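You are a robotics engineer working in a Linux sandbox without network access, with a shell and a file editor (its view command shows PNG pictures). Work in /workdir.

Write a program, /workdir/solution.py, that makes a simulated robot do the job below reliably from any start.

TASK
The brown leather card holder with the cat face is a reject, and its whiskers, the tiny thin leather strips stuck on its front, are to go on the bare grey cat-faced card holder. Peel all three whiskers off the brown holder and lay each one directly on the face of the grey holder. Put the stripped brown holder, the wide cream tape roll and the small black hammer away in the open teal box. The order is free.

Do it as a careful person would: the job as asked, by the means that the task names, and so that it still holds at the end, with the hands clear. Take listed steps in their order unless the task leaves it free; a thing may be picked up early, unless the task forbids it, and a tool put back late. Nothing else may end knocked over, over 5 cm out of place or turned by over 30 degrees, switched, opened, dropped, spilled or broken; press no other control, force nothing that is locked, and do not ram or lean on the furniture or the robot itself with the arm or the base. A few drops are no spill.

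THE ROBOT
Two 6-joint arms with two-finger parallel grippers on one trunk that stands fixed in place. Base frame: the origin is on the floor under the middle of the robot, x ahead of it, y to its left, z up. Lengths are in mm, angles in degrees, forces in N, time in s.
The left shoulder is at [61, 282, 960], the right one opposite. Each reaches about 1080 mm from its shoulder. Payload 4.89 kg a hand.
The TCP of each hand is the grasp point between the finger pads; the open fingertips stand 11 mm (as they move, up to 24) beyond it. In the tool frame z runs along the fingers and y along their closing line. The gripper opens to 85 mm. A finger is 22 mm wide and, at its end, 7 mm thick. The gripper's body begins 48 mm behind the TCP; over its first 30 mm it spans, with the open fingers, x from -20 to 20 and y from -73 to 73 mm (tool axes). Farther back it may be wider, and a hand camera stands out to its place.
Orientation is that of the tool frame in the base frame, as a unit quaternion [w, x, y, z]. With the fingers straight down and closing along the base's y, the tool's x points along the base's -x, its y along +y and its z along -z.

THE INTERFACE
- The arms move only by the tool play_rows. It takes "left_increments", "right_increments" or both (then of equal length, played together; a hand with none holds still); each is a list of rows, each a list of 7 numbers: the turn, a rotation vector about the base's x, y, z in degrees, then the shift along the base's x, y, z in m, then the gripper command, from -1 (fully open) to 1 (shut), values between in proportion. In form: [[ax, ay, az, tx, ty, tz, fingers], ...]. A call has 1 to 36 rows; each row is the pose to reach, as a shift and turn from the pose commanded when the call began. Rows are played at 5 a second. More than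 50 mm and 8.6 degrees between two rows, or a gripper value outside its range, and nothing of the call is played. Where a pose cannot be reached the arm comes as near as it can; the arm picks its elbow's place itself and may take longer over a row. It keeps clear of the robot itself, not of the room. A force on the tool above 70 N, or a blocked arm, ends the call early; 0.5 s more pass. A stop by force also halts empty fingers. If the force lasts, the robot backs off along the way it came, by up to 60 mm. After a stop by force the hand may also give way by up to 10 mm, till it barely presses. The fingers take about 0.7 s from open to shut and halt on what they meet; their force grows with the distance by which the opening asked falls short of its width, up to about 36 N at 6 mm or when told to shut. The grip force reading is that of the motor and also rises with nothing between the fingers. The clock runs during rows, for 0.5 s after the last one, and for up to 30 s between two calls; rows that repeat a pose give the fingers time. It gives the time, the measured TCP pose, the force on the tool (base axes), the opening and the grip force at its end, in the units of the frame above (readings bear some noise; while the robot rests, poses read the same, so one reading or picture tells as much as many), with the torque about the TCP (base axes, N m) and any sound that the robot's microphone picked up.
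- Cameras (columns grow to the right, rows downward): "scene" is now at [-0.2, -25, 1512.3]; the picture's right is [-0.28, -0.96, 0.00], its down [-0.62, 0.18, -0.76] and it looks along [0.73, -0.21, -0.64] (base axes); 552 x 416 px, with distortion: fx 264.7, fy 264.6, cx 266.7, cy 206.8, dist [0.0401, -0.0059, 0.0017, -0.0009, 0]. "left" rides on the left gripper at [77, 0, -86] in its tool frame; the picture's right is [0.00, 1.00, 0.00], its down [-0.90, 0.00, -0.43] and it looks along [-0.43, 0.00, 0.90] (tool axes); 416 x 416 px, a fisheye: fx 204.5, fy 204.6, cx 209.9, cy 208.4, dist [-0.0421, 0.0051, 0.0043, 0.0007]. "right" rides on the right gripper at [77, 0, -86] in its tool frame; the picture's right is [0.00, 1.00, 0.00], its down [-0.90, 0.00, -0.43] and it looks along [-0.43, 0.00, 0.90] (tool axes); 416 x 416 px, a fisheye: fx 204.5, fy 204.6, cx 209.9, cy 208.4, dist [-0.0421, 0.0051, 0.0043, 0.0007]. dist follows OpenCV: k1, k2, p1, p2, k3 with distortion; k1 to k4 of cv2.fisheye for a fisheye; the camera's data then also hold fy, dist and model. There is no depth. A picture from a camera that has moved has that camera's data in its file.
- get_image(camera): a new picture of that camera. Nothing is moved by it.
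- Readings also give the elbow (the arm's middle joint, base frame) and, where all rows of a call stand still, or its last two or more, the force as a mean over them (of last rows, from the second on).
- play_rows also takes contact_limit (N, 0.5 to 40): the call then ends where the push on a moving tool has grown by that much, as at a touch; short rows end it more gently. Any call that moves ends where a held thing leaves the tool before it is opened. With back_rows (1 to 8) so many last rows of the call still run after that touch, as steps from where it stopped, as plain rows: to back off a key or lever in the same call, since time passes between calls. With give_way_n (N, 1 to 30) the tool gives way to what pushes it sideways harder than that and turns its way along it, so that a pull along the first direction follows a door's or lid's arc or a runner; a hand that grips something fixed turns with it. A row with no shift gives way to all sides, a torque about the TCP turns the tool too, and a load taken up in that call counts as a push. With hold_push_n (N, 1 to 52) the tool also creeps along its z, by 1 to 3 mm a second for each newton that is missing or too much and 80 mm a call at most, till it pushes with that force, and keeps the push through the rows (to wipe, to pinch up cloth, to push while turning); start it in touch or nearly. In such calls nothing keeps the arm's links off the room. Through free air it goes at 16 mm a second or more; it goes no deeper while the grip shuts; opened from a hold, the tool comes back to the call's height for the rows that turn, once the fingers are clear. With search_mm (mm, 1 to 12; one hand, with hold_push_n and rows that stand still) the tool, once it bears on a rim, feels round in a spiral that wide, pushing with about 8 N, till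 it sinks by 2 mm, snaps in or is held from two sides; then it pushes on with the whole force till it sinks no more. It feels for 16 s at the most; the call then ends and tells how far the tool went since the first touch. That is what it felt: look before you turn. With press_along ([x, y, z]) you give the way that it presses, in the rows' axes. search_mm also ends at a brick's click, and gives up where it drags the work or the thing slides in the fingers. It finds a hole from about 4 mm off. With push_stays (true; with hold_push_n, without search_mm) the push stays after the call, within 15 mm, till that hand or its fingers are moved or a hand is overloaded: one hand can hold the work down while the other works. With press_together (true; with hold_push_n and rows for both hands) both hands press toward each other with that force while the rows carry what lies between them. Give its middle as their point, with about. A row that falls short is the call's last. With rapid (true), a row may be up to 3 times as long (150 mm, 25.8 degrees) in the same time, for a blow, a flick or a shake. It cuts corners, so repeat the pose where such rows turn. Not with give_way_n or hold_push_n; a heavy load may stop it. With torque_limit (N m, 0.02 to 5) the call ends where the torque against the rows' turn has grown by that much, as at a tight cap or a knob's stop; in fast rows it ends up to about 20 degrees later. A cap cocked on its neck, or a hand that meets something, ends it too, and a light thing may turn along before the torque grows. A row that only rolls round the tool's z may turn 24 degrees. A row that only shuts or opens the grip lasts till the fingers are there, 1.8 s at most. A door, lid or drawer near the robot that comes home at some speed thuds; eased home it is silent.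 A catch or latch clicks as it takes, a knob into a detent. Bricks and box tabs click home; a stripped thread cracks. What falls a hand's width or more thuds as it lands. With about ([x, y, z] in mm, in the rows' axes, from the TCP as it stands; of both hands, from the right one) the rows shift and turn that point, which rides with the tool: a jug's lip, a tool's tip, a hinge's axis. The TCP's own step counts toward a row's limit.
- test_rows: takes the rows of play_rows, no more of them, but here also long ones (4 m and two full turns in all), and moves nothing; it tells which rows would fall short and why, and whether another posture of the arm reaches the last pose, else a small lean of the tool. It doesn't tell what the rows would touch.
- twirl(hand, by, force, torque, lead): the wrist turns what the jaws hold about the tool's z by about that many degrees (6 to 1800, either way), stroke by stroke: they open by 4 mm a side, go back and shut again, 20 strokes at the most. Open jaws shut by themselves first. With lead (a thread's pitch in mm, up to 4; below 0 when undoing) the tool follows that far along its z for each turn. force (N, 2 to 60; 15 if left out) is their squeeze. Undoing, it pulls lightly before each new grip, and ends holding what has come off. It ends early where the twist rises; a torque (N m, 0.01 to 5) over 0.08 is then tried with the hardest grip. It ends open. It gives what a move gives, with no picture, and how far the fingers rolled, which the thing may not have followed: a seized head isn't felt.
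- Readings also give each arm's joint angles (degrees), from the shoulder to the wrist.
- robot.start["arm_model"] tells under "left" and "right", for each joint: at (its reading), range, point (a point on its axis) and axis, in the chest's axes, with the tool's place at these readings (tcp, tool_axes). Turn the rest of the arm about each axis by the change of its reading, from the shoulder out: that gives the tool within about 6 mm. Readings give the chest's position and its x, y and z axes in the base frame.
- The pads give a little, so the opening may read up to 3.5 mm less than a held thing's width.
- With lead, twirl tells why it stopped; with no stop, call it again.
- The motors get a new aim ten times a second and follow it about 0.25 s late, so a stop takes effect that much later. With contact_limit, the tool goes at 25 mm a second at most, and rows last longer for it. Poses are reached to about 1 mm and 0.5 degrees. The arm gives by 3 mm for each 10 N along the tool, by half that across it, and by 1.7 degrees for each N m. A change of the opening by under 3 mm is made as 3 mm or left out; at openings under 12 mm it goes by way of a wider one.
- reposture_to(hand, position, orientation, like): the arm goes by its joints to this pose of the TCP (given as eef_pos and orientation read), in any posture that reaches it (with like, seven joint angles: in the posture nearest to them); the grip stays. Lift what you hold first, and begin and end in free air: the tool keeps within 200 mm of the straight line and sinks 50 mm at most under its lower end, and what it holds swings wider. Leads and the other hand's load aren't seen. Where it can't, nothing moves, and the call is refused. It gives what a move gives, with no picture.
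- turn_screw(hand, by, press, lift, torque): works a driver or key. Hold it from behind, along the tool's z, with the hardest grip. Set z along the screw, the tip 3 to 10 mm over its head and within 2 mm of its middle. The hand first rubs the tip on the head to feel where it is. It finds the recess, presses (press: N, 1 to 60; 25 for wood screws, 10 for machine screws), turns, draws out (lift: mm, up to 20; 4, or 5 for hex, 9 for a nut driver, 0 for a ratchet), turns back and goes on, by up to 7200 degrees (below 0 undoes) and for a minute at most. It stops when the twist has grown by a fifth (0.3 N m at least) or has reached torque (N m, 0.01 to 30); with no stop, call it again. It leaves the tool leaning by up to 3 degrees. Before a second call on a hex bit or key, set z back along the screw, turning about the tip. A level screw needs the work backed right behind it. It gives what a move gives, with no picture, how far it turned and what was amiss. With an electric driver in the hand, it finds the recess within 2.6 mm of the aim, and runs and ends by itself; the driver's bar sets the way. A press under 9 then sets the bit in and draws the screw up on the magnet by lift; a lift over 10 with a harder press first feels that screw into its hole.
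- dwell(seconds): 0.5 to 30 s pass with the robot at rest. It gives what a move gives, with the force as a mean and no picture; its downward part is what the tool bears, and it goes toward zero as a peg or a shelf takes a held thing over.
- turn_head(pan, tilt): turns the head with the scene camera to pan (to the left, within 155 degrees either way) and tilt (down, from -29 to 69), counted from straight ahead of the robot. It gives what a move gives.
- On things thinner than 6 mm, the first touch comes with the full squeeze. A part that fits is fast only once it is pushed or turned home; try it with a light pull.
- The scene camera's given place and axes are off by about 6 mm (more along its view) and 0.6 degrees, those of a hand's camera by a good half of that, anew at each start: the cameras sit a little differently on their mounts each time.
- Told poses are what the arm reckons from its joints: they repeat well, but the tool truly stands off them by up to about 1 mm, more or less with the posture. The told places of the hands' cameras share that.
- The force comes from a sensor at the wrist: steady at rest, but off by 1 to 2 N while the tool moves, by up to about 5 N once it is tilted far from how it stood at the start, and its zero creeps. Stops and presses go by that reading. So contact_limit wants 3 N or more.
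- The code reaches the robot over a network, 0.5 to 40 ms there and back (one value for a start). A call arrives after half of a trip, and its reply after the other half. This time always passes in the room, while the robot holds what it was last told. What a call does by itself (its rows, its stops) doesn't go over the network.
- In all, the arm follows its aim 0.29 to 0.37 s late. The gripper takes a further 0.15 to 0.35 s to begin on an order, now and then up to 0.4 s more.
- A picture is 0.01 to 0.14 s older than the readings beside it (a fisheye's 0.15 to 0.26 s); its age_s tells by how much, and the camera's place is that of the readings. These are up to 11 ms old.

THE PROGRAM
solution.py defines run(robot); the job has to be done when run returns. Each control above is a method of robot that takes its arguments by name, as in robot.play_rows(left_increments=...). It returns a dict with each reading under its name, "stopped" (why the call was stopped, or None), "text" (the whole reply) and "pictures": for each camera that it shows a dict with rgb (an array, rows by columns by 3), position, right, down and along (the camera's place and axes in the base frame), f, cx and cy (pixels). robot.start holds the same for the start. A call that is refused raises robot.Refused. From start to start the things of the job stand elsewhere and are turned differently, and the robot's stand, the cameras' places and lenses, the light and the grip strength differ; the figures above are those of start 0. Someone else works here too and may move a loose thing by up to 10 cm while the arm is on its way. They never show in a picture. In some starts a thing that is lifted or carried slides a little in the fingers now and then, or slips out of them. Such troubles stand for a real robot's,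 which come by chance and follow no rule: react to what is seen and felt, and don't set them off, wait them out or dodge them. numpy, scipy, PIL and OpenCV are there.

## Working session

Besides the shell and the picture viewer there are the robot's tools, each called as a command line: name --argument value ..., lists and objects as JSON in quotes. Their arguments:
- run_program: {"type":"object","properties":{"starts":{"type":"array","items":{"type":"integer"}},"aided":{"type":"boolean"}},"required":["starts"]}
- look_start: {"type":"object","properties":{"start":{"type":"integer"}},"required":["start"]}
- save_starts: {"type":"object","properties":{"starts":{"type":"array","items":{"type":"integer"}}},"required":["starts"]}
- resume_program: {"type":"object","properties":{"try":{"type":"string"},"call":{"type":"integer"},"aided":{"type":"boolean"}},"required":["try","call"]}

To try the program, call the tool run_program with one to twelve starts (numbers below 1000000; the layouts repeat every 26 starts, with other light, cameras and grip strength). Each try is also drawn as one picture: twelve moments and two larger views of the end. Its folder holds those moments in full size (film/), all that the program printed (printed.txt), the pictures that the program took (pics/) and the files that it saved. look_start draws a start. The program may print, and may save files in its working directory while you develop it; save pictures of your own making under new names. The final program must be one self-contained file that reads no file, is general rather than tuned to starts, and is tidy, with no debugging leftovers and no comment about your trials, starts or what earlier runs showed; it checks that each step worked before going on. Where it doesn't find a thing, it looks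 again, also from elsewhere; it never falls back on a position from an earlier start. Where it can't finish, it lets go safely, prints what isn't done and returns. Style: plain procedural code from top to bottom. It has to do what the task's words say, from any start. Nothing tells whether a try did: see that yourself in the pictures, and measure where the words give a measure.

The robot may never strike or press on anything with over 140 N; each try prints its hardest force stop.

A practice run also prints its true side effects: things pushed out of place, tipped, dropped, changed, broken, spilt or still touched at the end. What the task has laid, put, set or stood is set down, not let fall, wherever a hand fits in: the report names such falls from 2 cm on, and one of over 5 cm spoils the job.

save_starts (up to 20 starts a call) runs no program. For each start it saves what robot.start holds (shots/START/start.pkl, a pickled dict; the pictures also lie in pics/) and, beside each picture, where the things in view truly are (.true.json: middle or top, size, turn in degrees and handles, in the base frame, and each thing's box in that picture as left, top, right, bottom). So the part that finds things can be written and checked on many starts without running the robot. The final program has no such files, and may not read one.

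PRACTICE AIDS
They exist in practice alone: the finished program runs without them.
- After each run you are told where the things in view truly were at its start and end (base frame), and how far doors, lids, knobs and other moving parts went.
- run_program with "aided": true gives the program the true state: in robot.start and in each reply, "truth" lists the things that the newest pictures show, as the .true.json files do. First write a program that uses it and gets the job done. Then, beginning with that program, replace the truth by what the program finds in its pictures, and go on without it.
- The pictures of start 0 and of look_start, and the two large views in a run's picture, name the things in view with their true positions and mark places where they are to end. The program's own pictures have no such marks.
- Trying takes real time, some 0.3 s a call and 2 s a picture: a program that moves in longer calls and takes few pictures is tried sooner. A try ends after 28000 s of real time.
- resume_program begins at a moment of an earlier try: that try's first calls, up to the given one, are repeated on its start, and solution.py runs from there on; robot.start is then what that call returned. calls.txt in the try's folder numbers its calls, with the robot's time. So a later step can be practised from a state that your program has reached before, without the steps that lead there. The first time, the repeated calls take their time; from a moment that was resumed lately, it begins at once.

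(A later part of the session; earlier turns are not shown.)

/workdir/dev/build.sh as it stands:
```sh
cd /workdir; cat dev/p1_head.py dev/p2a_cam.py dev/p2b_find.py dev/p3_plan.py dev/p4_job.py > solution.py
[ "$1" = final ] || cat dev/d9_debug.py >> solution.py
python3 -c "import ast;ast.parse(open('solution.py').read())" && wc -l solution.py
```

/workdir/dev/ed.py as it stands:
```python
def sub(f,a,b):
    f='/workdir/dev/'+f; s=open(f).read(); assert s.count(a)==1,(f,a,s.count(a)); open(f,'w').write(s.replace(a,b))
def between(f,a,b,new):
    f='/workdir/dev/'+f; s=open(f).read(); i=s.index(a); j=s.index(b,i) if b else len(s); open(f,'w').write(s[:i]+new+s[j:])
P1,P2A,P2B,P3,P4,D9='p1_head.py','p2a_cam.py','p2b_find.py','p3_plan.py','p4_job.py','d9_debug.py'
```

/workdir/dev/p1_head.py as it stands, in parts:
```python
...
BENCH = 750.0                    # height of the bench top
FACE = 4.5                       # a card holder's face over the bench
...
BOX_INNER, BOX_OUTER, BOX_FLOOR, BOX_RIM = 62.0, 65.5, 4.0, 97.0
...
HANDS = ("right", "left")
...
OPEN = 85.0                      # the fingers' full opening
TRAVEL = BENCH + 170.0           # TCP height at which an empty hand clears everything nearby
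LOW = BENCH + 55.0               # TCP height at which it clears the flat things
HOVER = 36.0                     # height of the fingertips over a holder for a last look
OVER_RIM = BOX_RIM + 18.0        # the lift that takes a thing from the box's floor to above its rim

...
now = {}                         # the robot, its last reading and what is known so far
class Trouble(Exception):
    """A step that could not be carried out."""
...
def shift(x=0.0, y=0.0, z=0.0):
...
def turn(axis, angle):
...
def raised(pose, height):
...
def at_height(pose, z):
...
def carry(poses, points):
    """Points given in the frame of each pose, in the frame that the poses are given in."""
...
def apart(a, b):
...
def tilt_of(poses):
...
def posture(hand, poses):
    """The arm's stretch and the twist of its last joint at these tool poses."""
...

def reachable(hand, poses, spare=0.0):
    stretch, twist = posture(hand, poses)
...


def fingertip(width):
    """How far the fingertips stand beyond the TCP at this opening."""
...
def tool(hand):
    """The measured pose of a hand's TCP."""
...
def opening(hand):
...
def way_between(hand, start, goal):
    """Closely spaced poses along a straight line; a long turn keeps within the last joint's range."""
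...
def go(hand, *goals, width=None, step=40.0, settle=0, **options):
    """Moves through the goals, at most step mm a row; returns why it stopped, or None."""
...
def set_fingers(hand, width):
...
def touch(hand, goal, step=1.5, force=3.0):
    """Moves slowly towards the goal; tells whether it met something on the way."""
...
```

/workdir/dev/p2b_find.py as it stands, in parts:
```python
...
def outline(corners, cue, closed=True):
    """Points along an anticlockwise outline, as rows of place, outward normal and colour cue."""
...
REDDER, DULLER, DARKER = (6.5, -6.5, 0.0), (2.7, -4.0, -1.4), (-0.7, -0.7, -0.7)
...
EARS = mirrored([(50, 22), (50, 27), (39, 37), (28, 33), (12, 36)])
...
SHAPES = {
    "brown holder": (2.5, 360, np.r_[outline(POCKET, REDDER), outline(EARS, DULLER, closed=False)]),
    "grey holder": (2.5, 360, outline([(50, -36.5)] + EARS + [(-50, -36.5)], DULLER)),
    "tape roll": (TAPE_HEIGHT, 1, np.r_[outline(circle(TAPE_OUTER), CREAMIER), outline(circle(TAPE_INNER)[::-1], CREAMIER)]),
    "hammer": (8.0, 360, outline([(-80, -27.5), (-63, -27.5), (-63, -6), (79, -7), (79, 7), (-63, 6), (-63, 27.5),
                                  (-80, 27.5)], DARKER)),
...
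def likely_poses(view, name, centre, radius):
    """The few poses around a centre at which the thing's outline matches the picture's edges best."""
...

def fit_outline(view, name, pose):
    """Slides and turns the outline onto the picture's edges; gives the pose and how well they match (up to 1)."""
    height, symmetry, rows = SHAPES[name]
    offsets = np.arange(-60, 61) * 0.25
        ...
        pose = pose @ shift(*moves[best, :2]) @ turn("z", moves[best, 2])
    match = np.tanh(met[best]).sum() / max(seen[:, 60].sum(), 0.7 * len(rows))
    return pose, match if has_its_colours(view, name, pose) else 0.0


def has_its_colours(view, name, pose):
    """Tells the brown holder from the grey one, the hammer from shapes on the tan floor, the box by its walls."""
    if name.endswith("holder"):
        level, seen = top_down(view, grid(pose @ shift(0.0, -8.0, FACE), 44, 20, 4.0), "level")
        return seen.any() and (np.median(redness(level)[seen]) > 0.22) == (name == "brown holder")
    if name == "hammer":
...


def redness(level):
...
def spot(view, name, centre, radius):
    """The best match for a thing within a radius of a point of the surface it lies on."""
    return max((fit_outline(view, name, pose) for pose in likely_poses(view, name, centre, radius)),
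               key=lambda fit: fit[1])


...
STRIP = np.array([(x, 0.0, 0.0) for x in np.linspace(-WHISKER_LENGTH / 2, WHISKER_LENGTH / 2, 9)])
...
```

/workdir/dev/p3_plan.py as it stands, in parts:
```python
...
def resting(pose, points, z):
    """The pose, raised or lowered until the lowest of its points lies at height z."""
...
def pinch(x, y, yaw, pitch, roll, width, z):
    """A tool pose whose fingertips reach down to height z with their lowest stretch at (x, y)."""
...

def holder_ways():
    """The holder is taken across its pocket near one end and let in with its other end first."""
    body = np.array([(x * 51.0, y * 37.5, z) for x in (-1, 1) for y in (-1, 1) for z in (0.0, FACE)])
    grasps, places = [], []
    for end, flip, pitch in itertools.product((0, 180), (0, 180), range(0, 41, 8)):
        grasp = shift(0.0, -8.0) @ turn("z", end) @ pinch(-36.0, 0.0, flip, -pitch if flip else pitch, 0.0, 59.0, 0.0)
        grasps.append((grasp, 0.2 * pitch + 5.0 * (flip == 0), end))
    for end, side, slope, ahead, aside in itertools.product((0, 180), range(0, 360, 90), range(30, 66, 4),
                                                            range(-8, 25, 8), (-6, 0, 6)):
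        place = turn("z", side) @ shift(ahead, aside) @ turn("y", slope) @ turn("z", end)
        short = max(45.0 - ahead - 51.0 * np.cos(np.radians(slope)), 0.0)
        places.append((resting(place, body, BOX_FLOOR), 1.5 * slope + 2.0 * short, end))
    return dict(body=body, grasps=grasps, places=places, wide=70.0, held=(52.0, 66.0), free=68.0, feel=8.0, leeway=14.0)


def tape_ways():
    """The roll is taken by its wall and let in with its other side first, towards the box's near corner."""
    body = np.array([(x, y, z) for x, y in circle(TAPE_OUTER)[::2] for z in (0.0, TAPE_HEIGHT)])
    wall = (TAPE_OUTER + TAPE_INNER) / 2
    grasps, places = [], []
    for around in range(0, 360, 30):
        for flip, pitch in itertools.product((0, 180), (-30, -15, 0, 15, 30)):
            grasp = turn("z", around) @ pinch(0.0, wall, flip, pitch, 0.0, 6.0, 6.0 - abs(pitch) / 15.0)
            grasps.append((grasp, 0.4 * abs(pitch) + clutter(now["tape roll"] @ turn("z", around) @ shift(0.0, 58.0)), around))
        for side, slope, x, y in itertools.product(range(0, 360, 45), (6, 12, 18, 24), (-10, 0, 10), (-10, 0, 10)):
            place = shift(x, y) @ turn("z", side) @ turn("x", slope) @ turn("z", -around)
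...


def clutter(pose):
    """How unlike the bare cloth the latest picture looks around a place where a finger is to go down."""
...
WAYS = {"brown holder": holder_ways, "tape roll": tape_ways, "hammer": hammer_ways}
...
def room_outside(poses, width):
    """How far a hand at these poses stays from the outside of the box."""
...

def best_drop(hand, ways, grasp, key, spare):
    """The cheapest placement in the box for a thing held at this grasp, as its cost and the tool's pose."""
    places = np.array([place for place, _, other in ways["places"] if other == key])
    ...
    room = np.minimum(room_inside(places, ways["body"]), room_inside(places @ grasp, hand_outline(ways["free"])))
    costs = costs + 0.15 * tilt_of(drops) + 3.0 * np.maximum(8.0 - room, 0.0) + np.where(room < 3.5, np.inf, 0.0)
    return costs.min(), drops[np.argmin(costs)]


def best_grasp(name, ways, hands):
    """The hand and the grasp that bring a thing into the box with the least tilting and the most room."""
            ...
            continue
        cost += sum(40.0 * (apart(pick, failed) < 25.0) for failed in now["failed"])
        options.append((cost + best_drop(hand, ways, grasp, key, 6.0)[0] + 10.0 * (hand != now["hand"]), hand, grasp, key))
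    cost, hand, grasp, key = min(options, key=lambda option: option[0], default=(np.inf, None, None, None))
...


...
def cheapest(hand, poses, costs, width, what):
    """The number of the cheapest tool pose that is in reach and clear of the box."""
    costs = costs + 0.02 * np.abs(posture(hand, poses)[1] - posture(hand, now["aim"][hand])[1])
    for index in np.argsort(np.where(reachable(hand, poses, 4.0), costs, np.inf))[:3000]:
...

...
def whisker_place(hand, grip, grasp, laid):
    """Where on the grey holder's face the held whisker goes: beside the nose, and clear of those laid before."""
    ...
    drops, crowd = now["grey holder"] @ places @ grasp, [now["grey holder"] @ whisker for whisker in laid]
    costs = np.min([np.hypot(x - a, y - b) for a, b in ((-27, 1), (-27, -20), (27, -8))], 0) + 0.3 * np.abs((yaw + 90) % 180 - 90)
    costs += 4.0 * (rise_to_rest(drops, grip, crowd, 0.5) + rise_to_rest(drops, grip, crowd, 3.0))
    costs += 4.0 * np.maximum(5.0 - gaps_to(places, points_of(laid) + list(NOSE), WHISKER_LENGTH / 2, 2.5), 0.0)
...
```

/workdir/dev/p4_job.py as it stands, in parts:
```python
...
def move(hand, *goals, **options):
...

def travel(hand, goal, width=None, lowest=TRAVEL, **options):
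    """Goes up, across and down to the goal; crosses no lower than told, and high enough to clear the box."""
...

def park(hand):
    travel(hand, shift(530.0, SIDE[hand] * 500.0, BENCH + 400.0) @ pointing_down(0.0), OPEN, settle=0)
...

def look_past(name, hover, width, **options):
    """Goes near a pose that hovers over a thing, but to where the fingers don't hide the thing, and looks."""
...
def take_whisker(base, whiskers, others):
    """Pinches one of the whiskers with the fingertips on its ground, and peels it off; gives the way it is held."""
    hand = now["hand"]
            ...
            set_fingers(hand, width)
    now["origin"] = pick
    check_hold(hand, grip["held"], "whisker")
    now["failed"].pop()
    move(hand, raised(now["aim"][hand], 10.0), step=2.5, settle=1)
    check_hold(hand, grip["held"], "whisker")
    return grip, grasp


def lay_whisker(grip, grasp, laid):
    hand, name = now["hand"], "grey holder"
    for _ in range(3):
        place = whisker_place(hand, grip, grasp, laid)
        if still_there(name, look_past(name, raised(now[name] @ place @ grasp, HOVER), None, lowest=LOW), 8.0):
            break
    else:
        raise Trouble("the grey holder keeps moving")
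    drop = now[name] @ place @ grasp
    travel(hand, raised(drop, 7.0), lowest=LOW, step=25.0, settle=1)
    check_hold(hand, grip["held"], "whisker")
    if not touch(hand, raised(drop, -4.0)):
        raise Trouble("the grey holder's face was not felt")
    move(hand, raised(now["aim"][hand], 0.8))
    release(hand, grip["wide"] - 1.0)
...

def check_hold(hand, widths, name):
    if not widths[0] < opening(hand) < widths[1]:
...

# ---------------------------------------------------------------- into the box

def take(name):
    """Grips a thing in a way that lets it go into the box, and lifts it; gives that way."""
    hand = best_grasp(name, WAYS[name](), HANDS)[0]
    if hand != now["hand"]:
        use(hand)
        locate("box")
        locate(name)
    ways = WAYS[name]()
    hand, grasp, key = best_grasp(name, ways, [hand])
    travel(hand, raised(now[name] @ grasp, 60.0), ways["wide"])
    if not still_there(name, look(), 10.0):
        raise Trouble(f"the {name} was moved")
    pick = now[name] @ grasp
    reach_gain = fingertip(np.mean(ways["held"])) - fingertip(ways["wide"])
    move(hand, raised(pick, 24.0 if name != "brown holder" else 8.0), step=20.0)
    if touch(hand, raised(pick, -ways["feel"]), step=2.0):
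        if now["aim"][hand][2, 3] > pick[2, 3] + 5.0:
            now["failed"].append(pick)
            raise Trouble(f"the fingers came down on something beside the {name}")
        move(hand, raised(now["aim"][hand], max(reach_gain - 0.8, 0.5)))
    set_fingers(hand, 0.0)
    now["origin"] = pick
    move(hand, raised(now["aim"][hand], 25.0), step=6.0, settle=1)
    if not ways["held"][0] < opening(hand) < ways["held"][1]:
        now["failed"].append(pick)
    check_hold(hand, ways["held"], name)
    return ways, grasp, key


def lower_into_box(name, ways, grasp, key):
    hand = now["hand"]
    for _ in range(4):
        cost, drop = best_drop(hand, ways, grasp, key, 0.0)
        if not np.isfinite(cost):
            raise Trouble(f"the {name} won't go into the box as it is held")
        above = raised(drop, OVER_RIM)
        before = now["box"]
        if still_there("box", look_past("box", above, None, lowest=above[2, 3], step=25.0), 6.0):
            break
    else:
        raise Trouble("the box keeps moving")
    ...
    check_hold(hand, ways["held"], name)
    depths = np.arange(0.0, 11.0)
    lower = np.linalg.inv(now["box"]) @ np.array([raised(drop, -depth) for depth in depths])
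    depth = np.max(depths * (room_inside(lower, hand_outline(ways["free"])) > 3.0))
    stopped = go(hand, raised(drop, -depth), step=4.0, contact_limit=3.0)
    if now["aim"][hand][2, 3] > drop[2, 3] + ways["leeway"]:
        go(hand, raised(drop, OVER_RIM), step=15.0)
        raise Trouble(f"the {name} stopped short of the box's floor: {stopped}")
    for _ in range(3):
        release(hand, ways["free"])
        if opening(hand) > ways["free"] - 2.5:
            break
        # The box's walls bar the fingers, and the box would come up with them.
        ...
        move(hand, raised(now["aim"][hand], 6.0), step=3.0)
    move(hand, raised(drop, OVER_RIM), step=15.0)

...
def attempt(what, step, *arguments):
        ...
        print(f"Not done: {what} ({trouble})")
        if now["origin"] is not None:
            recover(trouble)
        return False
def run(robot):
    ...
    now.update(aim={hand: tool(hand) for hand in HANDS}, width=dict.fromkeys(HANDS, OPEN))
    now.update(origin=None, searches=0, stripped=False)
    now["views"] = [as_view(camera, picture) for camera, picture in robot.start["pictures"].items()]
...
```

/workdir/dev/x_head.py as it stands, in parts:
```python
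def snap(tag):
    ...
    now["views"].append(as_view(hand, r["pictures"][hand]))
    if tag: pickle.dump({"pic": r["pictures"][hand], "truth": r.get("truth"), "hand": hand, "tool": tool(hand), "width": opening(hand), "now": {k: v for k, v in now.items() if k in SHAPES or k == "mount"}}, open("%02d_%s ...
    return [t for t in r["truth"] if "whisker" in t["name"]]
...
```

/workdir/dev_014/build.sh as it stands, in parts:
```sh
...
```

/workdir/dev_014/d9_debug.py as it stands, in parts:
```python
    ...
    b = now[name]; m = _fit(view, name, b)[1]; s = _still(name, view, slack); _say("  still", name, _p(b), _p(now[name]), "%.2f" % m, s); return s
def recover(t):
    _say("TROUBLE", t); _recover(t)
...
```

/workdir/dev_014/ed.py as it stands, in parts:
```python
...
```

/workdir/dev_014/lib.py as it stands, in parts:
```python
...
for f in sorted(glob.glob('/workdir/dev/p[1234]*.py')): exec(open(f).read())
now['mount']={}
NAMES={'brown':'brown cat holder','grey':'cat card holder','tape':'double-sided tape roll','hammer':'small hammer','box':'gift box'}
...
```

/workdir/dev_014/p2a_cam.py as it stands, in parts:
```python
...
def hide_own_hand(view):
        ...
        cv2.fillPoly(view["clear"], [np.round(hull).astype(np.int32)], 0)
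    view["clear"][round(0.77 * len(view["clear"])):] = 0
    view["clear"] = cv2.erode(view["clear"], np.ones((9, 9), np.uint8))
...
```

```bash
cd /workdir && cat > /tmp/e.py <<'EOF'
exec(open('dev/ed.py').read())
sub(P1,'''LOW = BENCH + 55.0               # TCP height at which it clears the flat things
''','''LOW = BENCH + 48.0               # TCP height at which it clears everything but the box
''')
# cameras: the load is masked like the hand
sub(P2A,'''    view["clear"][round(0.77''','''    if now.get("load"):
        hull = cv2.convexHull(pixels(view, carry(tool(view["camera"]), now["load"]["body"])).astype(np.int32))
        cv2.fillPoly(view["clear"], [hull], 0)
    view["clear"][round(0.77''')
sub(P2B,'''def fit_outline(view, name, pose):
    """Slides and turns the outline onto the picture's edges; gives the pose and how well they match (up to 1)."""
''','''def fit_outline(view, name, pose, share=0.7):
    """Slides and turns the outline onto the picture's edges; gives the pose and how well they match (up to 1).

    The match falls where less than the given share of the outline is in view.
    """
''')
sub(P2B,'''    match = np.tanh(met[best]).sum() / max(seen[:, 60].sum(), 0.7 * len(rows))
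    return pose, match if has_its_colours(view, name, pose) else 0.0
''','''    return pose, np.tanh(met[best]).sum() / max(seen[:, 60].sum(), share * len(rows))
''')
sub(P2B,'''    return max((fit_outline(view, name, pose) for pose in likely_poses(view, name, centre, radius)),
               key=lambda fit: fit[1])
''','''    shapes = [name] + ["brown holder's back"] * (name == "brown holder" and now["stripped"])
    fits = [fit_outline(view, shape, pose) for shape in shapes for pose in likely_poses(view, shape, centre, radius)]
    return max(((pose, match * has_its_colours(view, name, pose)) for pose, match in fits), key=lambda fit: fit[1])
''')
sub(P2B,'''    "grey holder": (2.5,''','''    "brown holder's back": (4.0, 360, outline([(50, -36.5)] + EARS + [(-50, -36.5)], REDDER)),
    "grey holder": (2.5,''')
sub(P2B,'''    if name.endswith("holder"):''','''    if "holder" in name:''')
sub(P2B,'''== (name == "brown holder")''','''== ("brown" in name)''')
between(P3,"def holder_ways(","def tape_ways(",'''def holder_ways():
    """The holder is taken across its pocket near one end and let in with its other end first.

    Where it lies face down, its brown back shows at the ears, and it is taken across them.
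    """
    holder = now["brown holder"]
    level, seen = top_down(now["views"][-1], grid(holder @ shift(0.0, 28.0, FACE), 40, 2, 2.0), "level")
    face_down = seen.any() and np.median(redness(level)[seen]) > 0.22
    middle, width = (0.0, 74.0) if face_down else (-8.0, 59.0)
    body = np.array([(x * 51.0, y * 37.5, z) for x in (-1, 1) for y in (-1, 1) for z in (0.0, FACE)])
    grasps, places = [], []
    for end in (0, 180):
        crowded = sum(max(clutter(holder @ turn("z", end) @ shift(-36.0, y)) - 12.0, 0.0) for y in (-52.0, 52.0))
        for flip, pitch in itertools.product((0, 180), range(0, 41, 8)):
            grasp = shift(0.0, middle) @ turn("z", end) @ pinch(-36.0, 0.0, flip, -pitch if flip else pitch, 0.0, width, 0.0)
            grasps.append((grasp, 0.2 * pitch + 5.0 * (flip == 0) + crowded, end))
        for side, slope, ahead, aside in itertools.product(range(0, 360, 90), range(30, 66, 4), range(-8, 25, 8), (-6, 0, 6)):
            place = turn("z", side) @ shift(ahead, aside) @ turn("y", slope) @ turn("z", end)
            short = max(45.0 - ahead - 51.0 * np.cos(np.radians(slope)), 0.0)
            places.append((resting(place, body, BOX_FLOOR), 1.5 * slope + 2.0 * short, end))
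    return dict(body=body, grasps=grasps, places=places, wide=width + 11.0, held=(width - 7.0, width + 7.0),
                free=width + 9.0, feel=8.0, leeway=14.0)


''')
sub(P3,'''def best_drop(hand, ways, grasp, key, spare):
    """The cheapest placement in the box for a thing held at this grasp, as its cost and the tool's pose."""''',
'''def best_drop(hand, ways, grasp, key, start, spare):
    """The cheapest placement in the box for a thing held at this grasp, as its cost and the tool's pose."""''')
sub(P3,'''    costs = costs + 0.15 * tilt_of(drops) + 3.0 * np.maximum(8.0 - room, 0.0) + np.where(room < 3.5, np.inf, 0.0)
''','''    costs = costs + 0.15 * tilt_of(drops) + 3.0 * np.maximum(8.0 - room, 0.0) + np.where(room < 3.5, np.inf, 0.0)
    costs += 0.15 * np.maximum(twist_between(hand, start, drops) - 40.0, 0.0)
''')
sub(P3,'''best_drop(hand, ways, grasp, key, 6.0)[0] + 10.0 * (hand != now["hand"]), hand, grasp, key))''','''best_drop(hand, ways, grasp, key, pick, 6.0)[0], hand, grasp, key))''')
sub(P3,'''        cost += sum(40.0 * (apart(pick, failed) < 25.0) for failed in now["failed"])''','''        cost += sum(40.0 * (apart(pick, failed) < 25.0) for failed in now["failed"]) + 10.0 * (hand != now["hand"])''')
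sub(P3,'''    costs = costs + 0.02 * np.abs(posture(hand, poses)[1] - posture(hand, now["aim"][hand])[1])''','''    costs = costs + 0.02 * twist_between(hand, now["aim"][hand], poses)''')
sub(P1,'''def reachable(''','''def twist_between(hand, start, poses):
    return np.abs(posture(hand, poses)[1] - posture(hand, start)[1])


def reachable(''')
sub(P3,'''    costs = np.min([np.hypot(x - a, y - b) for a, b in ((-27, 1), (-27, -20), (27, -8))], 0) + 0.3 * np.abs((yaw + 90) % 180 - 90)
''','''    costs = np.min([np.hypot(x - a, y - b) for a, b in ((-27, 1), (-27, -18), (27, -8))], 0)
    costs += 0.15 * np.abs((yaw + 90) % 180 - 90) + 0.2 * np.maximum(twist_between(hand, now["aim"][hand], drops) - 40.0, 0.0)
''')
between(P4,"def travel(","def park(",'''def route(hand, goal, width, lowest):
    """The poses that lead up and across to a goal: no lower than told, and high enough to clear the box."""
    start = now["aim"][hand]
    for height in np.arange(lowest, max(lowest, TRAVEL) + 61.0, 20.0):
        up, over = (within_reach(hand, at_height(pose, max(pose[2, 3], height))) for pose in (start, goal))
        if room_outside(way_between(hand, up, over)[::12], max(width, now["width"][hand])).min() > 8.0:
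            break
    return [up] * bool(up[2, 3] > start[2, 3] + 1.0), [over] * bool(over[2, 3] > goal[2, 3] + 1.0)


def travel(hand, goal, width=None, lowest=TRAVEL, settle=2, step=40.0):
    """Goes up, across and down to the goal; the fingers open no wider before they are up."""
    width = now["width"][hand] if width is None else width
    up, over = route(hand, goal, width, lowest)
    if up and width > now["width"][hand]:
        move(hand, up.pop(), step=step)
    move(hand, *up, *over, goal, width=width, settle=settle, step=step)


def bring(hand, goal, lowest):
    """Eases the load off its ground and takes it to the goal by the direct way."""
    start = now["aim"][hand]
    up, over = route(hand, goal, now["width"][hand], lowest)
    move(hand, raised(start, 3.0), raised(start, 10.0), *up, *over, goal, step=45.0, settle=2)
    check_hold()


''')
sub(P4,'''def look_past(''','''def stayed_put(name):
    """A glance from where the hand is; tells whether the part of a thing that shows is where it was."""
    pose, match = fit_outline(look(), name, now[name], 0.3)
    return match > 0.6 and np.abs(carry(pose, STRIP * 4) - carry(now[name], STRIP * 4)).max() < 4.0


def look_past(''')
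sub(P4,'''    now["origin"] = pick
    check_hold(hand, grip["held"], "whisker")
    now["failed"].pop()
    move(hand, raised(now["aim"][hand], 10.0), step=2.5, settle=1)
    check_hold(hand, grip["held"], "whisker")
    return grip, grasp
''','''    take_up("whisker", pick, grip["held"], carry(np.linalg.inv(grasp), STRIP))
    return grip, grasp
''')
sub(P4,'''"""Pinches one of the whiskers with the fingertips on its ground, and peels it off; gives the way it is held."""''','''"""Pinches one of the whiskers with the fingertips on its ground; gives the way it is held."""''')
between(P4,"def lay_whisker(","    if not touch(hand, raised(drop, -4.0))",'''def lay_whisker(grip, grasp, laid):
    """Peels the pinched whisker off and lays it down on the grey holder's face."""
    hand, name = now["hand"], "grey holder"
    for _ in range(3):
        drop = now[name] @ whisker_place(hand, grip, grasp, laid) @ grasp
        bring(hand, raised(drop, 7.0), LOW)
        if stayed_put(name):
            break
        if still_there(name, look_past(name, raised(drop, HOVER), None, lowest=LOW), 4.0):
            bring(hand, raised(drop, 7.0), LOW)
            break
    else:
        raise Trouble("the grey holder keeps moving")
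''')
between(P4,"def check_hold(","# ---------------------------------------------------------------- into the box",'''def take_up(name, pick, widths, body):
    """Notes what the fingers have closed on; a pick that gave no hold stays on the list of failed ones."""
    now["load"] = dict(name=name, origin=pick, widths=widths, body=body)
    check_hold()
    now["failed"].pop()


def holding():
    return now["load"]["widths"][0] < opening(now["hand"]) < now["load"]["widths"][1]


def check_hold():
    if not holding():
        raise Trouble(f"the {now['load']['name']} is not between the fingers")


def release(hand, width):
    set_fingers(hand, width)
    now["load"] = None


def recover(trouble):
    """Sets down what is still in the fingers where it was taken from, and lifts the hand clear."""
    print("Trying again:", trouble)
    hand, load = now["hand"], now["load"]
    if load:
        set_fingers(hand, now["width"][hand])
        try:
            if holding() and np.linalg.norm(tool(hand)[:3, 3] - load["origin"][:3, 3]) > 10.0:
                travel(hand, raised(load["origin"], 20.0), lowest=max(tool(hand)[2, 3], LOW), settle=0)
                touch(hand, raised(load["origin"], -2.0), step=3.0)
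        except Trouble as more:
            print("While setting it down:", more)
        release(hand, min(opening(hand) + 11.0, OPEN))
    go(hand, within_reach(hand, at_height(now["aim"][hand], max(now["aim"][hand][2, 3], TRAVEL))), step=25.0)


''')
between(P4,"def take(name)","    depths = np.arange",'''def take(name):
    """Grips a thing in a way that lets it go into the box; gives that way."""
    hand = best_grasp(name, WAYS[name](), HANDS)[0]
    if hand != now["hand"]:
        use(hand)
        locate("box", 290.0)
        locate(name)
    ways = WAYS[name]()
    hand, grasp, key = best_grasp(name, ways, [hand])
    travel(hand, raised(now[name] @ grasp, 60.0), ways["wide"])
    if not still_there(name, look(), 10.0):
        raise Trouble(f"the {name} was moved")
    pick = now[name] @ grasp
    move(hand, raised(pick, 14.0 if name == "brown holder" else 24.0), step=20.0)
    now["failed"].append(pick)
    if touch(hand, raised(pick, -ways["feel"]), step=2.0):
        if now["aim"][hand][2, 3] > pick[2, 3] + 5.0:
            raise Trouble(f"the fingers came down on something beside the {name}")
        reach_gain = fingertip(np.mean(ways["held"])) - fingertip(ways["wide"])
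        move(hand, raised(now["aim"][hand], max(reach_gain - 0.8, 0.5)))
    set_fingers(hand, 0.0)
    take_up(name, pick, ways["held"], carry(np.linalg.inv(grasp), ways["body"]))
    return ways, grasp, key


def lower_into_box(name, ways, grasp, key):
    hand, lowest = now["hand"], now["load"]["origin"][2, 3] + OVER_RIM
    for _ in range(3):
        cost, drop = best_drop(hand, ways, grasp, key, now["aim"][hand], 0.0)
        if not np.isfinite(cost):
            raise Trouble(f"the {name} won't go into the box as it is held")
        above = raised(drop, OVER_RIM)
        bring(hand, above, lowest)
        if stayed_put("box"):
            break
        if still_there("box", look_past("box", above, None, lowest=above[2, 3]), 4.0):
            bring(hand, above, lowest)
            break
    else:
        raise Trouble("the box keeps moving")
''')
sub(P4,'''        if now["origin"] is not None:
            recover(trouble)''','''        if now["load"]:
            recover(trouble)''')
sub(P4,'''now.update(origin=None,''','''now.update(load=None,''')
sub(D9,'''def recover(t):''','''_stay = stayed_put
def stayed_put(name):
    s = _stay(name); p, m = _fit(now["views"][-1], name, now[name], 0.3); _say("  glance", name, "%.2f %.2f d%.1f" % (m, _fit(now["views"][-1], name, now[name], 1.0)[1], np.abs(carry(p, STRIP * 4) - carry(now[name], STRIP * 4)).max()), s); return s
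def recover(t):''')
sub(D9,'''if k in SHAPES or k == "mount"''','''if k in SHAPES or k in ("mount", "load")''')
EOF
python3 /tmp/e.py && sed -i "s/^now\['mount'\]={}/now['mount']={}; now['stripped']=False/" dev/lib.py && sh dev/build.sh && grep -n '"origin"\|check_hold(hand' dev/p4_job.py; python3 - <<'EOF'
exec(open('/workdir/dev/lib.py').read())
now['stripped']=True; now['stowed']=[]
for f in ('runs/017_start0/24_*','runs/017_start0/25_*','runs/017_start11/26_*','runs/017_start11/23_*','runs/017_start12/24_*'):
    f=sorted(glob.glob(f))[0]; v=load(f); now['mount']=pickle.load(open(f,'rb'))['now']['mount']; T=truth(v,'brown'); t=time.time()
    p,m=spot(v,'brown holder',T[:3,3],130); now['brown holder']=p; now['views']=[v]
    W=holder_ways()
    print(f[5:20],err(p,T,'brown holder'),'%.2f'%m,'%.1fs'%(time.time()-t),W['wide'],[round(clutter(p@turn('z',e)@shift(-36,y))) for e in (0,180) for y in (-52,52)])
EOF
```

```text
1361 solution.py
335:            if holding() and np.linalg.norm(tool(hand)[:3, 3] - load["origin"][:3, 3]) > 10.0:
336:                travel(hand, raised(load["origin"], 20.0), lowest=max(tool(hand)[2, 3], LOW), settle=0)
337:                touch(hand, raised(load["origin"], -2.0), step=3.0)
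372:    hand, lowest = now["hand"], now["load"]["origin"][2, 3] + OVER_RIM
017_start0/24_p (np.float64(0.5114644918282992), np.float64(-178.24)) 0.92 0.5s 85.0 [32, 22, 6, 9]
017_start0/25_p (np.float64(0.48900854894674306), np.float64(-179.56)) 0.89 0.5s 85.0 [36, 5, 2, 8]
017_start11/26_ (np.float64(1.984501207037373), np.float64(-179.96000000000004)) 0.87 0.5s 85.0 [29, 6, 3, 36]
017_start11/23_ (np.float64(0.353553390593268), np.float64(0.3599999999999852)) 0.95 0.5s 70.0 [9, -1, 0, 8]
017_start12/24_ (np.float64(86.38458887413098), np.float64(89.67999999999995)) 0.62 0.5s 85.0 [33, 53, 70, 37]
```

```bash
cd /workdir && cat > /tmp/e.py <<'EOF'
exec(open('dev/ed.py').read())
between(P4,"    stopped = go(hand, raised(drop, -depth)","    for _ in range(3):\n        release",'''    stopped = go(hand, raised(drop, -depth), step=4.0, contact_limit=3.0)
    if holding() and ways["leeway"] < tool(hand)[2, 3] - drop[2, 3] < HEAP:
        # What stands propped up in the box may settle under a light push.
        stopped = go(hand, raised(drop, -depth), step=4.0, contact_limit=6.0)
    if tool(hand)[2, 3] - drop[2, 3] > HEAP:
        go(hand, above, step=15.0)
        raise Trouble(f"the {name} did not get down into the box: {stopped}")
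''')
sub(P4,'''    move(hand, raised(drop, OVER_RIM), step=15.0)''','''    move(hand, above, step=15.0)''')
sub(P1,'''OVER_RIM = ''','''HEAP = 55.0                      # how far over the box's floor a thing may come to rest on the others
OVER_RIM = ''')
EOF
python3 /tmp/e.py && sh dev/build.sh
```

```text
1365 solution.py
```

run_program --starts '[0,11,12,16,17,19]' --aided true

```text
start 0: the program ran to its end; ended at 304 s after 143 calls; force stops 0; side effects: none; picture: runs/019_start0/film.png
truly, at the start (base frame, mm): cat card holder middle [720.0, -13.0, 753.0], turned -59.0 degrees; brown cat holder middle [609.0, 114.0, 753.0], turned -45.0 degrees; double-sided tape roll middle [773.0, 143.0, 762.0], turned -45.0 degrees; small hammer middle [910.0, -201.0, 758.0], turned -134.0 degrees; folded leather liner sheet middle [684.0, 378.0, 759.0], its own corners [[446.0, 404.0, 758.0], [448.0, 400.0, 757.0], [664.0, 616.0, 757.0], [661.0, 619.0, 759.0]], 52% lying open; folded faux leather middle [697.0, 373.0, 758.0], its own corners [[565.0, 293.0, 761.0], [447.0, 399.0, 754.0], [664.0, 616.0, 755.0], [661.0, 619.0, 761.0]], 59% lying open; faux leather sheet middle [695.0, 377.0, 753.0], its own corners [[462.0, 408.0, 753.0], [722.0, 136.0, 753.0], [928.0, 352.0, 753.0], [667.0, 613.0, 753.0]], 100% lying open; faux leather sheet middle [695.0, 376.0, 751.0], its own corners [[463.0, 409.0, 751.0], [722.0, 132.0, 751.0], [930.0, 350.0, 751.0], [667.0, 613.0, 751.0]], 100% lying open; leather offcut middle [502.0, 249.0, 751.0], turned -45.0 degrees; leather offcut middle [498.0, 238.0, 752.0], turned -45.0 degrees; leather offcut middle [483.0, 236.0, 752.0], turned -45.0 degrees; leather offcut middle [487.0, 220.0, 752.0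], turned -45.0 degrees; leather offcut middle [457.0, 280.0, 751.0], turned -45.0 degrees; leather offcut middle [463.0, 223.0, 750.0], turned -45.0 degrees; leather offcut middle [445.0, 244.0, 751.0], turned -45.0 degrees; tape liner scrap middle [431.0, 245.0, 752.0], turned -45.0 degrees
truly, at the end (base frame, mm): crooked brown whisker middle [723.0, -44.0, 756.0], turned -30.0 degrees; cat card holder middle [721.0, -13.0, 753.0], turned -59.0 degrees; brown cat holder middle [878.0, 19.0, 757.0], turned -136.0 degrees; gift box top [873.0, 24.0, 754.0], turned -45.0 degrees; double-sided tape roll middle [847.0, 23.0, 767.0], turned -72.0 degrees; small hammer middle [888.0, 24.0, 807.0], turned 0.0 degrees; folded leather liner sheet middle [684.0, 378.0, 758.0], its own corners [[446.0, 404.0, 758.0], [448.0, 400.0, 757.0], [664.0, 616.0, 757.0], [661.0, 619.0, 759.0]], 52% lying open; folded faux leather middle [697.0, 373.0, 758.0], its own corners [[565.0, 293.0, 761.0], [447.0, 399.0, 754.0], [664.0, 616.0, 755.0], [661.0, 619.0, 761.0]], 59% lying open; faux leather sheet middle [695.0, 377.0, 753.0], its own corners [[462.0, 408.0, 753.0], [722.0, 136.0, 753.0], [928.0, 352.0, 753.0], [667.0, 613.0, 753.0]], 100% lying open
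truly, parts that move: table drawer slides from 0 (shut) to 280 (open) mm: 0 at the start, 0 to 0 on the way, 0 at the end
end 304 s

start 11: the program ran to its end; ended at 292 s after 140 calls; force stops 0; side effects: none; picture: runs/019_start11/film.png
truly, at the start (base frame, mm): cat card holder middle [756.0, -49.0, 753.0], turned -59.0 degrees; brown cat holder middle [645.0, 79.0, 753.0], turned -45.0 degrees; double-sided tape roll middle [809.0, 108.0, 762.0], turned -45.0 degrees; small hammer middle [963.0, -214.0, 758.0], turned -68.0 degrees; leather offcut middle [534.0, 203.0, 752.0], turned -45.0 degrees; tape liner scrap middle [461.0, 225.0, 752.0], turned -45.0 degrees; leather offcut middle [518.0, 201.0, 752.0], turned -45.0 degrees; leather offcut middle [481.0, 209.0, 751.0], turned -45.0 degrees; thread wisp middle [459.0, 216.0, 750.0], turned -45.0 degrees; leather offcut middle [498.0, 188.0, 750.0], turned -45.0 degrees; folded leather liner sheet middle [720.0, 343.0, 759.0], its own corners [[481.0, 368.0, 758.0], [483.0, 365.0, 757.0], [699.0, 581.0, 757.0], [697.0, 583.0, 759.0]], 52% lying open; folded faux leather middle [732.0, 338.0, 758.0], its own corners [[600.0, 258.0, 761.0], [482.0, 364.0, 754.0], [699.0, 581.0, 755.0], [697.0, 583.0, 761.0]], 59% lying open; faux leather sheet middle [730.0, 342.0, 753.0], its own corners [[498.0, 373.0, 753.0], [757.0, 101.0, 753.0], [964.0, 316.0, 753.0], [702.0, 578.0, 753.0]], 100% lying open; faux leather sheet middle [731.0, 341.0, 751.0], its own corners [[498.0, 374.0, 751.0], [757.0, 97.0, 751.0], [966.0, 314.0, 751.0], [702.0, 578.0, 751.0]], 100% lying open
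truly, at the end (base frame, mm): crooked brown whisker middle [758.0, -78.0, 756.0], turned -30.0 degrees; cat card holder middle [756.0, -49.0, 753.0], turned -59.0 degrees; brown cat holder middle [912.0, -19.0, 757.0], turned -134.0 degrees; gift box top [907.0, -10.0, 754.0], turned -45.0 degrees; double-sided tape roll middle [929.0, -14.0, 769.0], turned -78.0 degrees; small hammer middle [916.0, -9.0, 801.0], turned -1.0 degrees
truly, parts that move: table drawer slides from 0 (shut) to 280 (open) mm: 0 at the start, 0 to 0 on the way, 0 at the end
end 292 s

start 12: the program ran to its end; ended at 326 s after 159 calls; force stops 0; side effects: none; picture: runs/019_start12/film.png
truly, at the start (base frame, mm): cat card holder middle [685.0, 22.0, 753.0], turned -59.0 degrees; brown cat holder middle [574.0, 150.0, 753.0], turned -45.0 degrees; double-sided tape roll middle [738.0, 178.0, 762.0], turned -45.0 degrees; small hammer middle [835.0, -199.0, 758.0], turned -75.0 degrees; folded leather liner sheet middle [649.0, 413.0, 759.0], its own corners [[411.0, 439.0, 758.0], [413.0, 436.0, 757.0], [628.0, 651.0, 757.0], [626.0, 654.0, 759.0]], 52% lying open; folded faux leather middle [662.0, 408.0, 758.0], its own corners [[529.0, 328.0, 761.0], [411.0, 434.0, 754.0], [628.0, 651.0, 755.0], [626.0, 654.0, 761.0]], 59% lying open; faux leather sheet middle [659.0, 413.0, 753.0], its own corners [[427.0, 444.0, 753.0], [687.0, 171.0, 753.0], [893.0, 387.0, 753.0], [631.0, 648.0, 753.0]], 100% lying open; faux leather sheet middle [660.0, 411.0, 751.0], its own corners [[427.0, 444.0, 751.0], [686.0, 167.0, 751.0], [895.0, 385.0, 751.0], [631.0, 648.0, 751.0]], 100% lying open; leather offcut middle [463.0, 274.0, 752.0], turned -45.0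 degrees; leather offcut middle [447.0, 272.0, 752.0], turned -45.0 degrees; leather offcut middle [422.0, 315.0, 751.0], turned -45.0 degrees; leather offcut middle [451.0, 256.0, 752.0], turned -45.0 degrees; leather offcut middle [428.0, 258.0, 750.0], turned -45.0 degrees; leather offcut middle [410.0, 280.0, 751.0], turned -45.0 degrees; leather offcut middle [388.0, 307.0, 751.0], turned -45.0 degrees; tape liner scrap middle [390.0, 296.0, 752.0], turned -45.0 degrees
truly, at the end (base frame, mm): cat card holder middle [685.0, 22.0, 753.0], turned -59.0 degrees; brown cat holder middle [846.0, 63.0, 757.0], turned -45.0 degrees; double-sided tape roll middle [828.0, 54.0, 769.0], turned -72.0 degrees; small hammer middle [857.0, 51.0, 817.0], turned 4.0 degrees; folded leather liner sheet middle [649.0, 413.0, 758.0], its own corners [[411.0, 439.0, 758.0], [413.0, 436.0, 757.0], [628.0, 651.0, 757.0], [626.0, 654.0, 759.0]], 52% lying open; folded faux leather middle [662.0, 408.0, 758.0], its own corners [[529.0, 328.0, 761.0], [411.0, 434.0, 754.0], [628.0, 651.0, 755.0], [626.0, 654.0, 761.0]], 59% lying open; faux leather sheet middle [659.0, 413.0, 753.0], its own corners [[427.0, 444.0, 753.0], [687.0, 171.0, 753.0], [893.0, 387.0, 753.0], [631.0, 648.0, 753.0]], 100% lying open; faux leather sheet middle [660.0, 411.0, 751.0], its own corners [[427.0, 444.0, 751.0], [686.0, 167.0, 751.0], [895.0, 385.0, 751.0], [631.0, 648.0, 751.0]], 100% lying open
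truly, parts that move: table drawer slides from 0 (shut) to 280 (open) mm: 0 at the start, 0 to 0 on the way, 0 at the end
Not done: putting the tape roll away (the tape roll is nowhere to be seen)
end 326 s

start 16: the program ran to its end; ended at 480 s after 217 calls; force stops 0; side effects: none; picture: runs/019_start16/film.png
truly, at the start (base frame, mm): cat card holder middle [650.0, 57.0, 753.0], turned -59.0 degrees; brown cat holder middle [538.0, 185.0, 753.0], turned -45.0 degrees; double-sided tape roll middle [703.0, 214.0, 762.0], turned -45.0 degrees; small hammer middle [824.0, -154.0, 758.0], turned -91.0 degrees; folded leather liner sheet middle [614.0, 449.0, 759.0], its own corners [[375.0, 475.0, 758.0], [377.0, 471.0, 757.0], [593.0, 687.0, 757.0], [591.0, 689.0, 759.0]], 52% lying open; folded faux leather middle [626.0, 444.0, 758.0], its own corners [[494.0, 364.0, 761.0], [376.0, 470.0, 754.0], [593.0, 687.0, 755.0], [590.0, 689.0, 761.0]], 59% lying open; faux leather sheet middle [624.0, 448.0, 753.0], its own corners [[391.0, 479.0, 753.0], [651.0, 207.0, 753.0], [858.0, 422.0, 753.0], [596.0, 684.0, 753.0]], 100% lying open; faux leather sheet middle [625.0, 447.0, 751.0], its own corners [[392.0, 480.0, 751.0], [651.0, 203.0, 751.0], [859.0, 420.0, 751.0], [596.0, 684.0, 751.0]], 100% lying open; leather offcut middle [428.0, 309.0, 752.0], turned -45.0 degrees; leather offcut middle [412.0, 307.0, 752.0], turned -45.0 degrees; leather offcut middle [416.0, 291.0, 752.0], turned -45.0 degrees; leather offcut middle [386.0, 351.0, 751.0], turned -45.0 degrees; leather offcut middle [392.0, 294.0, 750.0], turned -45.0 degrees; leather offcut middle [375.0, 315.0, 751.0], turned -45.0 degrees; leather offcut middle [353.0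, 342.0, 751.0], turned -45.0 degrees; tape liner scrap middle [355.0, 331.0, 752.0], turned -45.0 degrees
truly, at the end (base frame, mm): crooked brown whisker middle [652.0, 26.0, 756.0], turned -29.0 degrees; cat card holder middle [650.0, 57.0, 753.0], turned -59.0 degrees; brown cat holder middle [680.0, 146.0, 753.0], turned -45.0 degrees; double-sided tape roll middle [791.0, 94.0, 763.0], turned -80.0 degrees; small hammer middle [819.0, 94.0, 816.0], turned 1.0 degrees; folded leather liner sheet middle [614.0, 449.0, 758.0], its own corners [[375.0, 474.0, 758.0], [377.0, 471.0, 757.0], [593.0, 687.0, 757.0], [591.0, 689.0, 759.0]], 52% lying open; folded faux leather middle [626.0, 444.0, 758.0], its own corners [[494.0, 364.0, 761.0], [376.0, 470.0, 754.0], [593.0, 687.0, 755.0], [590.0, 689.0, 761.0]], 59% lying open; faux leather sheet middle [624.0, 448.0, 753.0], its own corners [[391.0, 479.0, 753.0], [651.0, 207.0, 753.0], [858.0, 422.0, 753.0], [596.0, 684.0, 753.0]], 100% lying open; faux leather sheet middle [625.0, 447.0, 751.0], its own corners [[392.0, 480.0, 751.0], [651.0, 203.0, 751.0], [859.0, 420.0, 751.0], [596.0, 684.0, 751.0]], 100% lying open
truly, parts that move: table drawer slides from 0 (shut) to 280 (open) mm: 0 at the start, 0 to 0 on the way, 0 at the end
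Trying again: stopped in row 9 (right hand): the held thing left the tool; the commanded pose is now the measured one
Trying again: stopped in row 11 (left hand): the held thing left the tool; the commanded pose is now the measured one
Not done: putting the brown holder away (the brown holder is nowhere to be seen)
end 480 s

start 17: the program ran to its end; ended at 399 s after 188 calls; force stops 0; side effects: none; picture: runs/019_start17/film.png
truly, at the start (base frame, mm): cat card holder middle [650.0, 57.0, 753.0], turned -59.0 degrees; brown cat holder middle [538.0, 185.0, 753.0], turned -45.0 degrees; double-sided tape roll middle [703.0, 214.0, 762.0], turned -45.0 degrees; small hammer middle [818.0, -136.0, 758.0], turned -5.0 degrees; folded leather liner sheet middle [614.0, 449.0, 759.0], its own corners [[375.0, 475.0, 758.0], [377.0, 471.0, 757.0], [593.0, 687.0, 757.0], [591.0, 689.0, 759.0]], 52% lying open; folded faux leather middle [626.0, 444.0, 758.0], its own corners [[494.0, 364.0, 761.0], [376.0, 470.0, 754.0], [593.0, 687.0, 755.0], [590.0, 689.0, 761.0]], 59% lying open; faux leather sheet middle [624.0, 448.0, 753.0], its own corners [[391.0, 479.0, 753.0], [651.0, 207.0, 753.0], [858.0, 422.0, 753.0], [596.0, 684.0, 753.0]], 100% lying open; faux leather sheet middle [625.0, 447.0, 751.0], its own corners [[392.0, 480.0, 751.0], [651.0, 203.0, 751.0], [859.0, 420.0, 751.0], [596.0, 684.0, 751.0]], 100% lying open; leather offcut middle [428.0, 309.0, 752.0], turned -45.0 degrees; leather offcut middle [412.0, 307.0, 752.0], turned -45.0 degrees; leather offcut middle [416.0, 291.0, 752.0], turned -45.0 degrees; leather offcut middle [386.0, 351.0, 751.0], turned -45.0 degrees; leather offcut middle [392.0, 294.0, 750.0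], turned -45.0 degrees; leather offcut middle [375.0, 315.0, 751.0], turned -45.0 degrees; thread wisp middle [353.0, 322.0, 750.0], turned -45.0 degrees; tape liner scrap middle [355.0, 331.0, 752.0], turned -45.0 degrees
truly, at the end (base frame, mm): crooked brown whisker middle [652.0, 26.0, 756.0], turned -29.0 degrees; cat card holder middle [650.0, 57.0, 753.0], turned -59.0 degrees; brown whisker middle [621.0, 72.0, 756.0], turned -74.0 degrees; brown whisker middle [643.0, 83.0, 756.0], turned 132.0 degrees; brown cat holder middle [806.0, 101.0, 757.0], turned -46.0 degrees; gift box top [804.0, 94.0, 754.0], turned -45.0 degrees; double-sided tape roll middle [791.0, 92.0, 770.0], turned -71.0 degrees; small hammer middle [817.0, 92.0, 817.0], turned 2.0 degrees; folded leather liner sheet middle [614.0, 449.0, 758.0], its own corners [[375.0, 475.0, 758.0], [377.0, 471.0, 757.0], [593.0, 687.0, 757.0], [591.0, 689.0, 759.0]], 52% lying open; folded faux leather middle [626.0, 444.0, 758.0], its own corners [[494.0, 364.0, 761.0], [376.0, 470.0, 754.0], [593.0, 687.0, 755.0], [590.0, 689.0, 761.0]], 59% lying open; faux leather sheet middle [624.0, 448.0, 753.0], its own corners [[391.0, 479.0, 753.0], [651.0, 207.0, 753.0], [858.0, 422.0, 753.0], [596.0, 684.0, 753.0]], 100% lying open; faux leather sheet middle [625.0, 447.0, 751.0], its own corners [[392.0, 480.0, 751.0], [651.0, 203.0, 751.0], [859.0, 420.0, 751.0], [596.0, 684.0, 751.0]], 100% lying open
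truly, parts that move: table drawer slides from 0 (shut) to 280 (open) mm: 0 at the start, 0 to 0 on the way, 0 at the end
Trying again: stopped in row 9 (right hand): the held thing left the tool; the commanded pose is now the measured one
Trying again: the whisker is not between the fingers
end 399 s

start 19: the program ran to its end; ended at 330 s after 162 calls; force stops 0; side effects: none; picture: runs/019_start19/film.png
truly, at the start (base frame, mm): cat card holder middle [685.0, 93.0, 753.0], turned -59.0 degrees; brown cat holder middle [574.0, 220.0, 753.0], turned -45.0 degrees; double-sided tape roll middle [738.0, 249.0, 762.0], turned -45.0 degrees; small hammer middle [892.0, -108.0, 758.0], turned -122.0 degrees; leather offcut middle [463.0, 344.0, 752.0], turned -45.0 degrees; leather offcut middle [447.0, 342.0, 752.0], turned -45.0 degrees; leather offcut middle [451.0, 326.0, 752.0], turned -45.0 degrees; leather offcut middle [422.0, 386.0, 751.0], turned -45.0 degrees; leather offcut middle [428.0, 329.0, 750.0], turned -45.0 degrees; folded leather liner sheet middle [649.0, 484.0, 759.0], its own corners [[411.0, 510.0, 758.0], [413.0, 506.0, 757.0], [628.0, 722.0, 757.0], [626.0, 725.0, 759.0]], 52% lying open; leather offcut middle [410.0, 350.0, 751.0], turned -45.0 degrees; folded faux leather middle [662.0, 479.0, 758.0], its own corners [[529.0, 399.0, 761.0], [411.0, 505.0, 754.0], [628.0, 722.0, 755.0], [626.0, 725.0, 761.0]], 59% lying open; faux leather sheet middle [659.0, 483.0, 753.0], its own corners [[427.0, 515.0, 753.0], [687.0, 242.0, 753.0], [893.0, 458.0, 753.0], [631.0, 719.0, 753.0]], 100% lying open; thread wisp middle [389.0, 357.0, 750.0], turned -45.0 degrees; tape liner scrap middle [390.0, 367.0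, 752.0], turned -45.0 degrees; leather offcut middle [388.0, 377.0, 751.0], turned -45.0 degrees
truly, at the end (base frame, mm): cat card holder middle [685.0, 93.0, 753.0], turned -59.0 degrees; brown cat holder middle [843.0, 137.0, 757.0], turned -46.0 degrees; gift box top [842.0, 126.0, 754.0], turned -45.0 degrees; double-sided tape roll middle [828.0, 126.0, 770.0], turned -71.0 degrees; small hammer middle [853.0, 125.0, 816.0], turned 1.0 degrees; folded leather liner sheet middle [649.0, 484.0, 758.0], its own corners [[411.0, 510.0, 758.0], [413.0, 506.0, 757.0], [628.0, 722.0, 757.0], [626.0, 725.0, 759.0]], 52% lying open; folded faux leather middle [662.0, 479.0, 758.0], its own corners [[529.0, 399.0, 761.0], [411.0, 505.0, 754.0], [628.0, 722.0, 755.0], [626.0, 725.0, 761.0]], 59% lying open; faux leather sheet middle [659.0, 483.0, 753.0], its own corners [[427.0, 515.0, 753.0], [687.0, 242.0, 753.0], [893.0, 458.0, 753.0], [631.0, 719.0, 753.0]], 100% lying open; faux leather sheet middle [660.0, 482.0, 751.0], its own corners [[427.0, 515.0, 751.0], [686.0, 238.0, 751.0], [895.0, 456.0, 751.0], [631.0, 719.0, 751.0]], 100% lying open; leather offcut middle [422.0, 386.0, 751.0], turned -45.0 degrees; leather offcut middle [463.0, 344.0, 752.0], turned -45.0 degrees; leather offcut middle [447.0, 342.0, 752.0], turned -45.0 degrees; tape liner scrap middle [390.0, 367.0, 752.0], turned -45.0 degrees; leather offcut middle [410.0, 350.0, 751.0], turned -45.0 degrees; thread wisp middle [389.0, 357.0, 750.0], turned -45.0 degrees; leather offcut middle [428.0, 329.0, 750.0], turned -45.0 degrees
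truly, parts that move: table drawer slides from 0 (shut) to 280 (open) mm: 0 at the start, 0 to 0 on the way, 0 at the end; rivet press ram slides from 0 (shut) to 26 (open) mm: -0 at the start, -0 to -0 on the way, -0 at the end
Not done: putting the tape roll away (the tape roll is nowhere to be seen)
end 330 s
```

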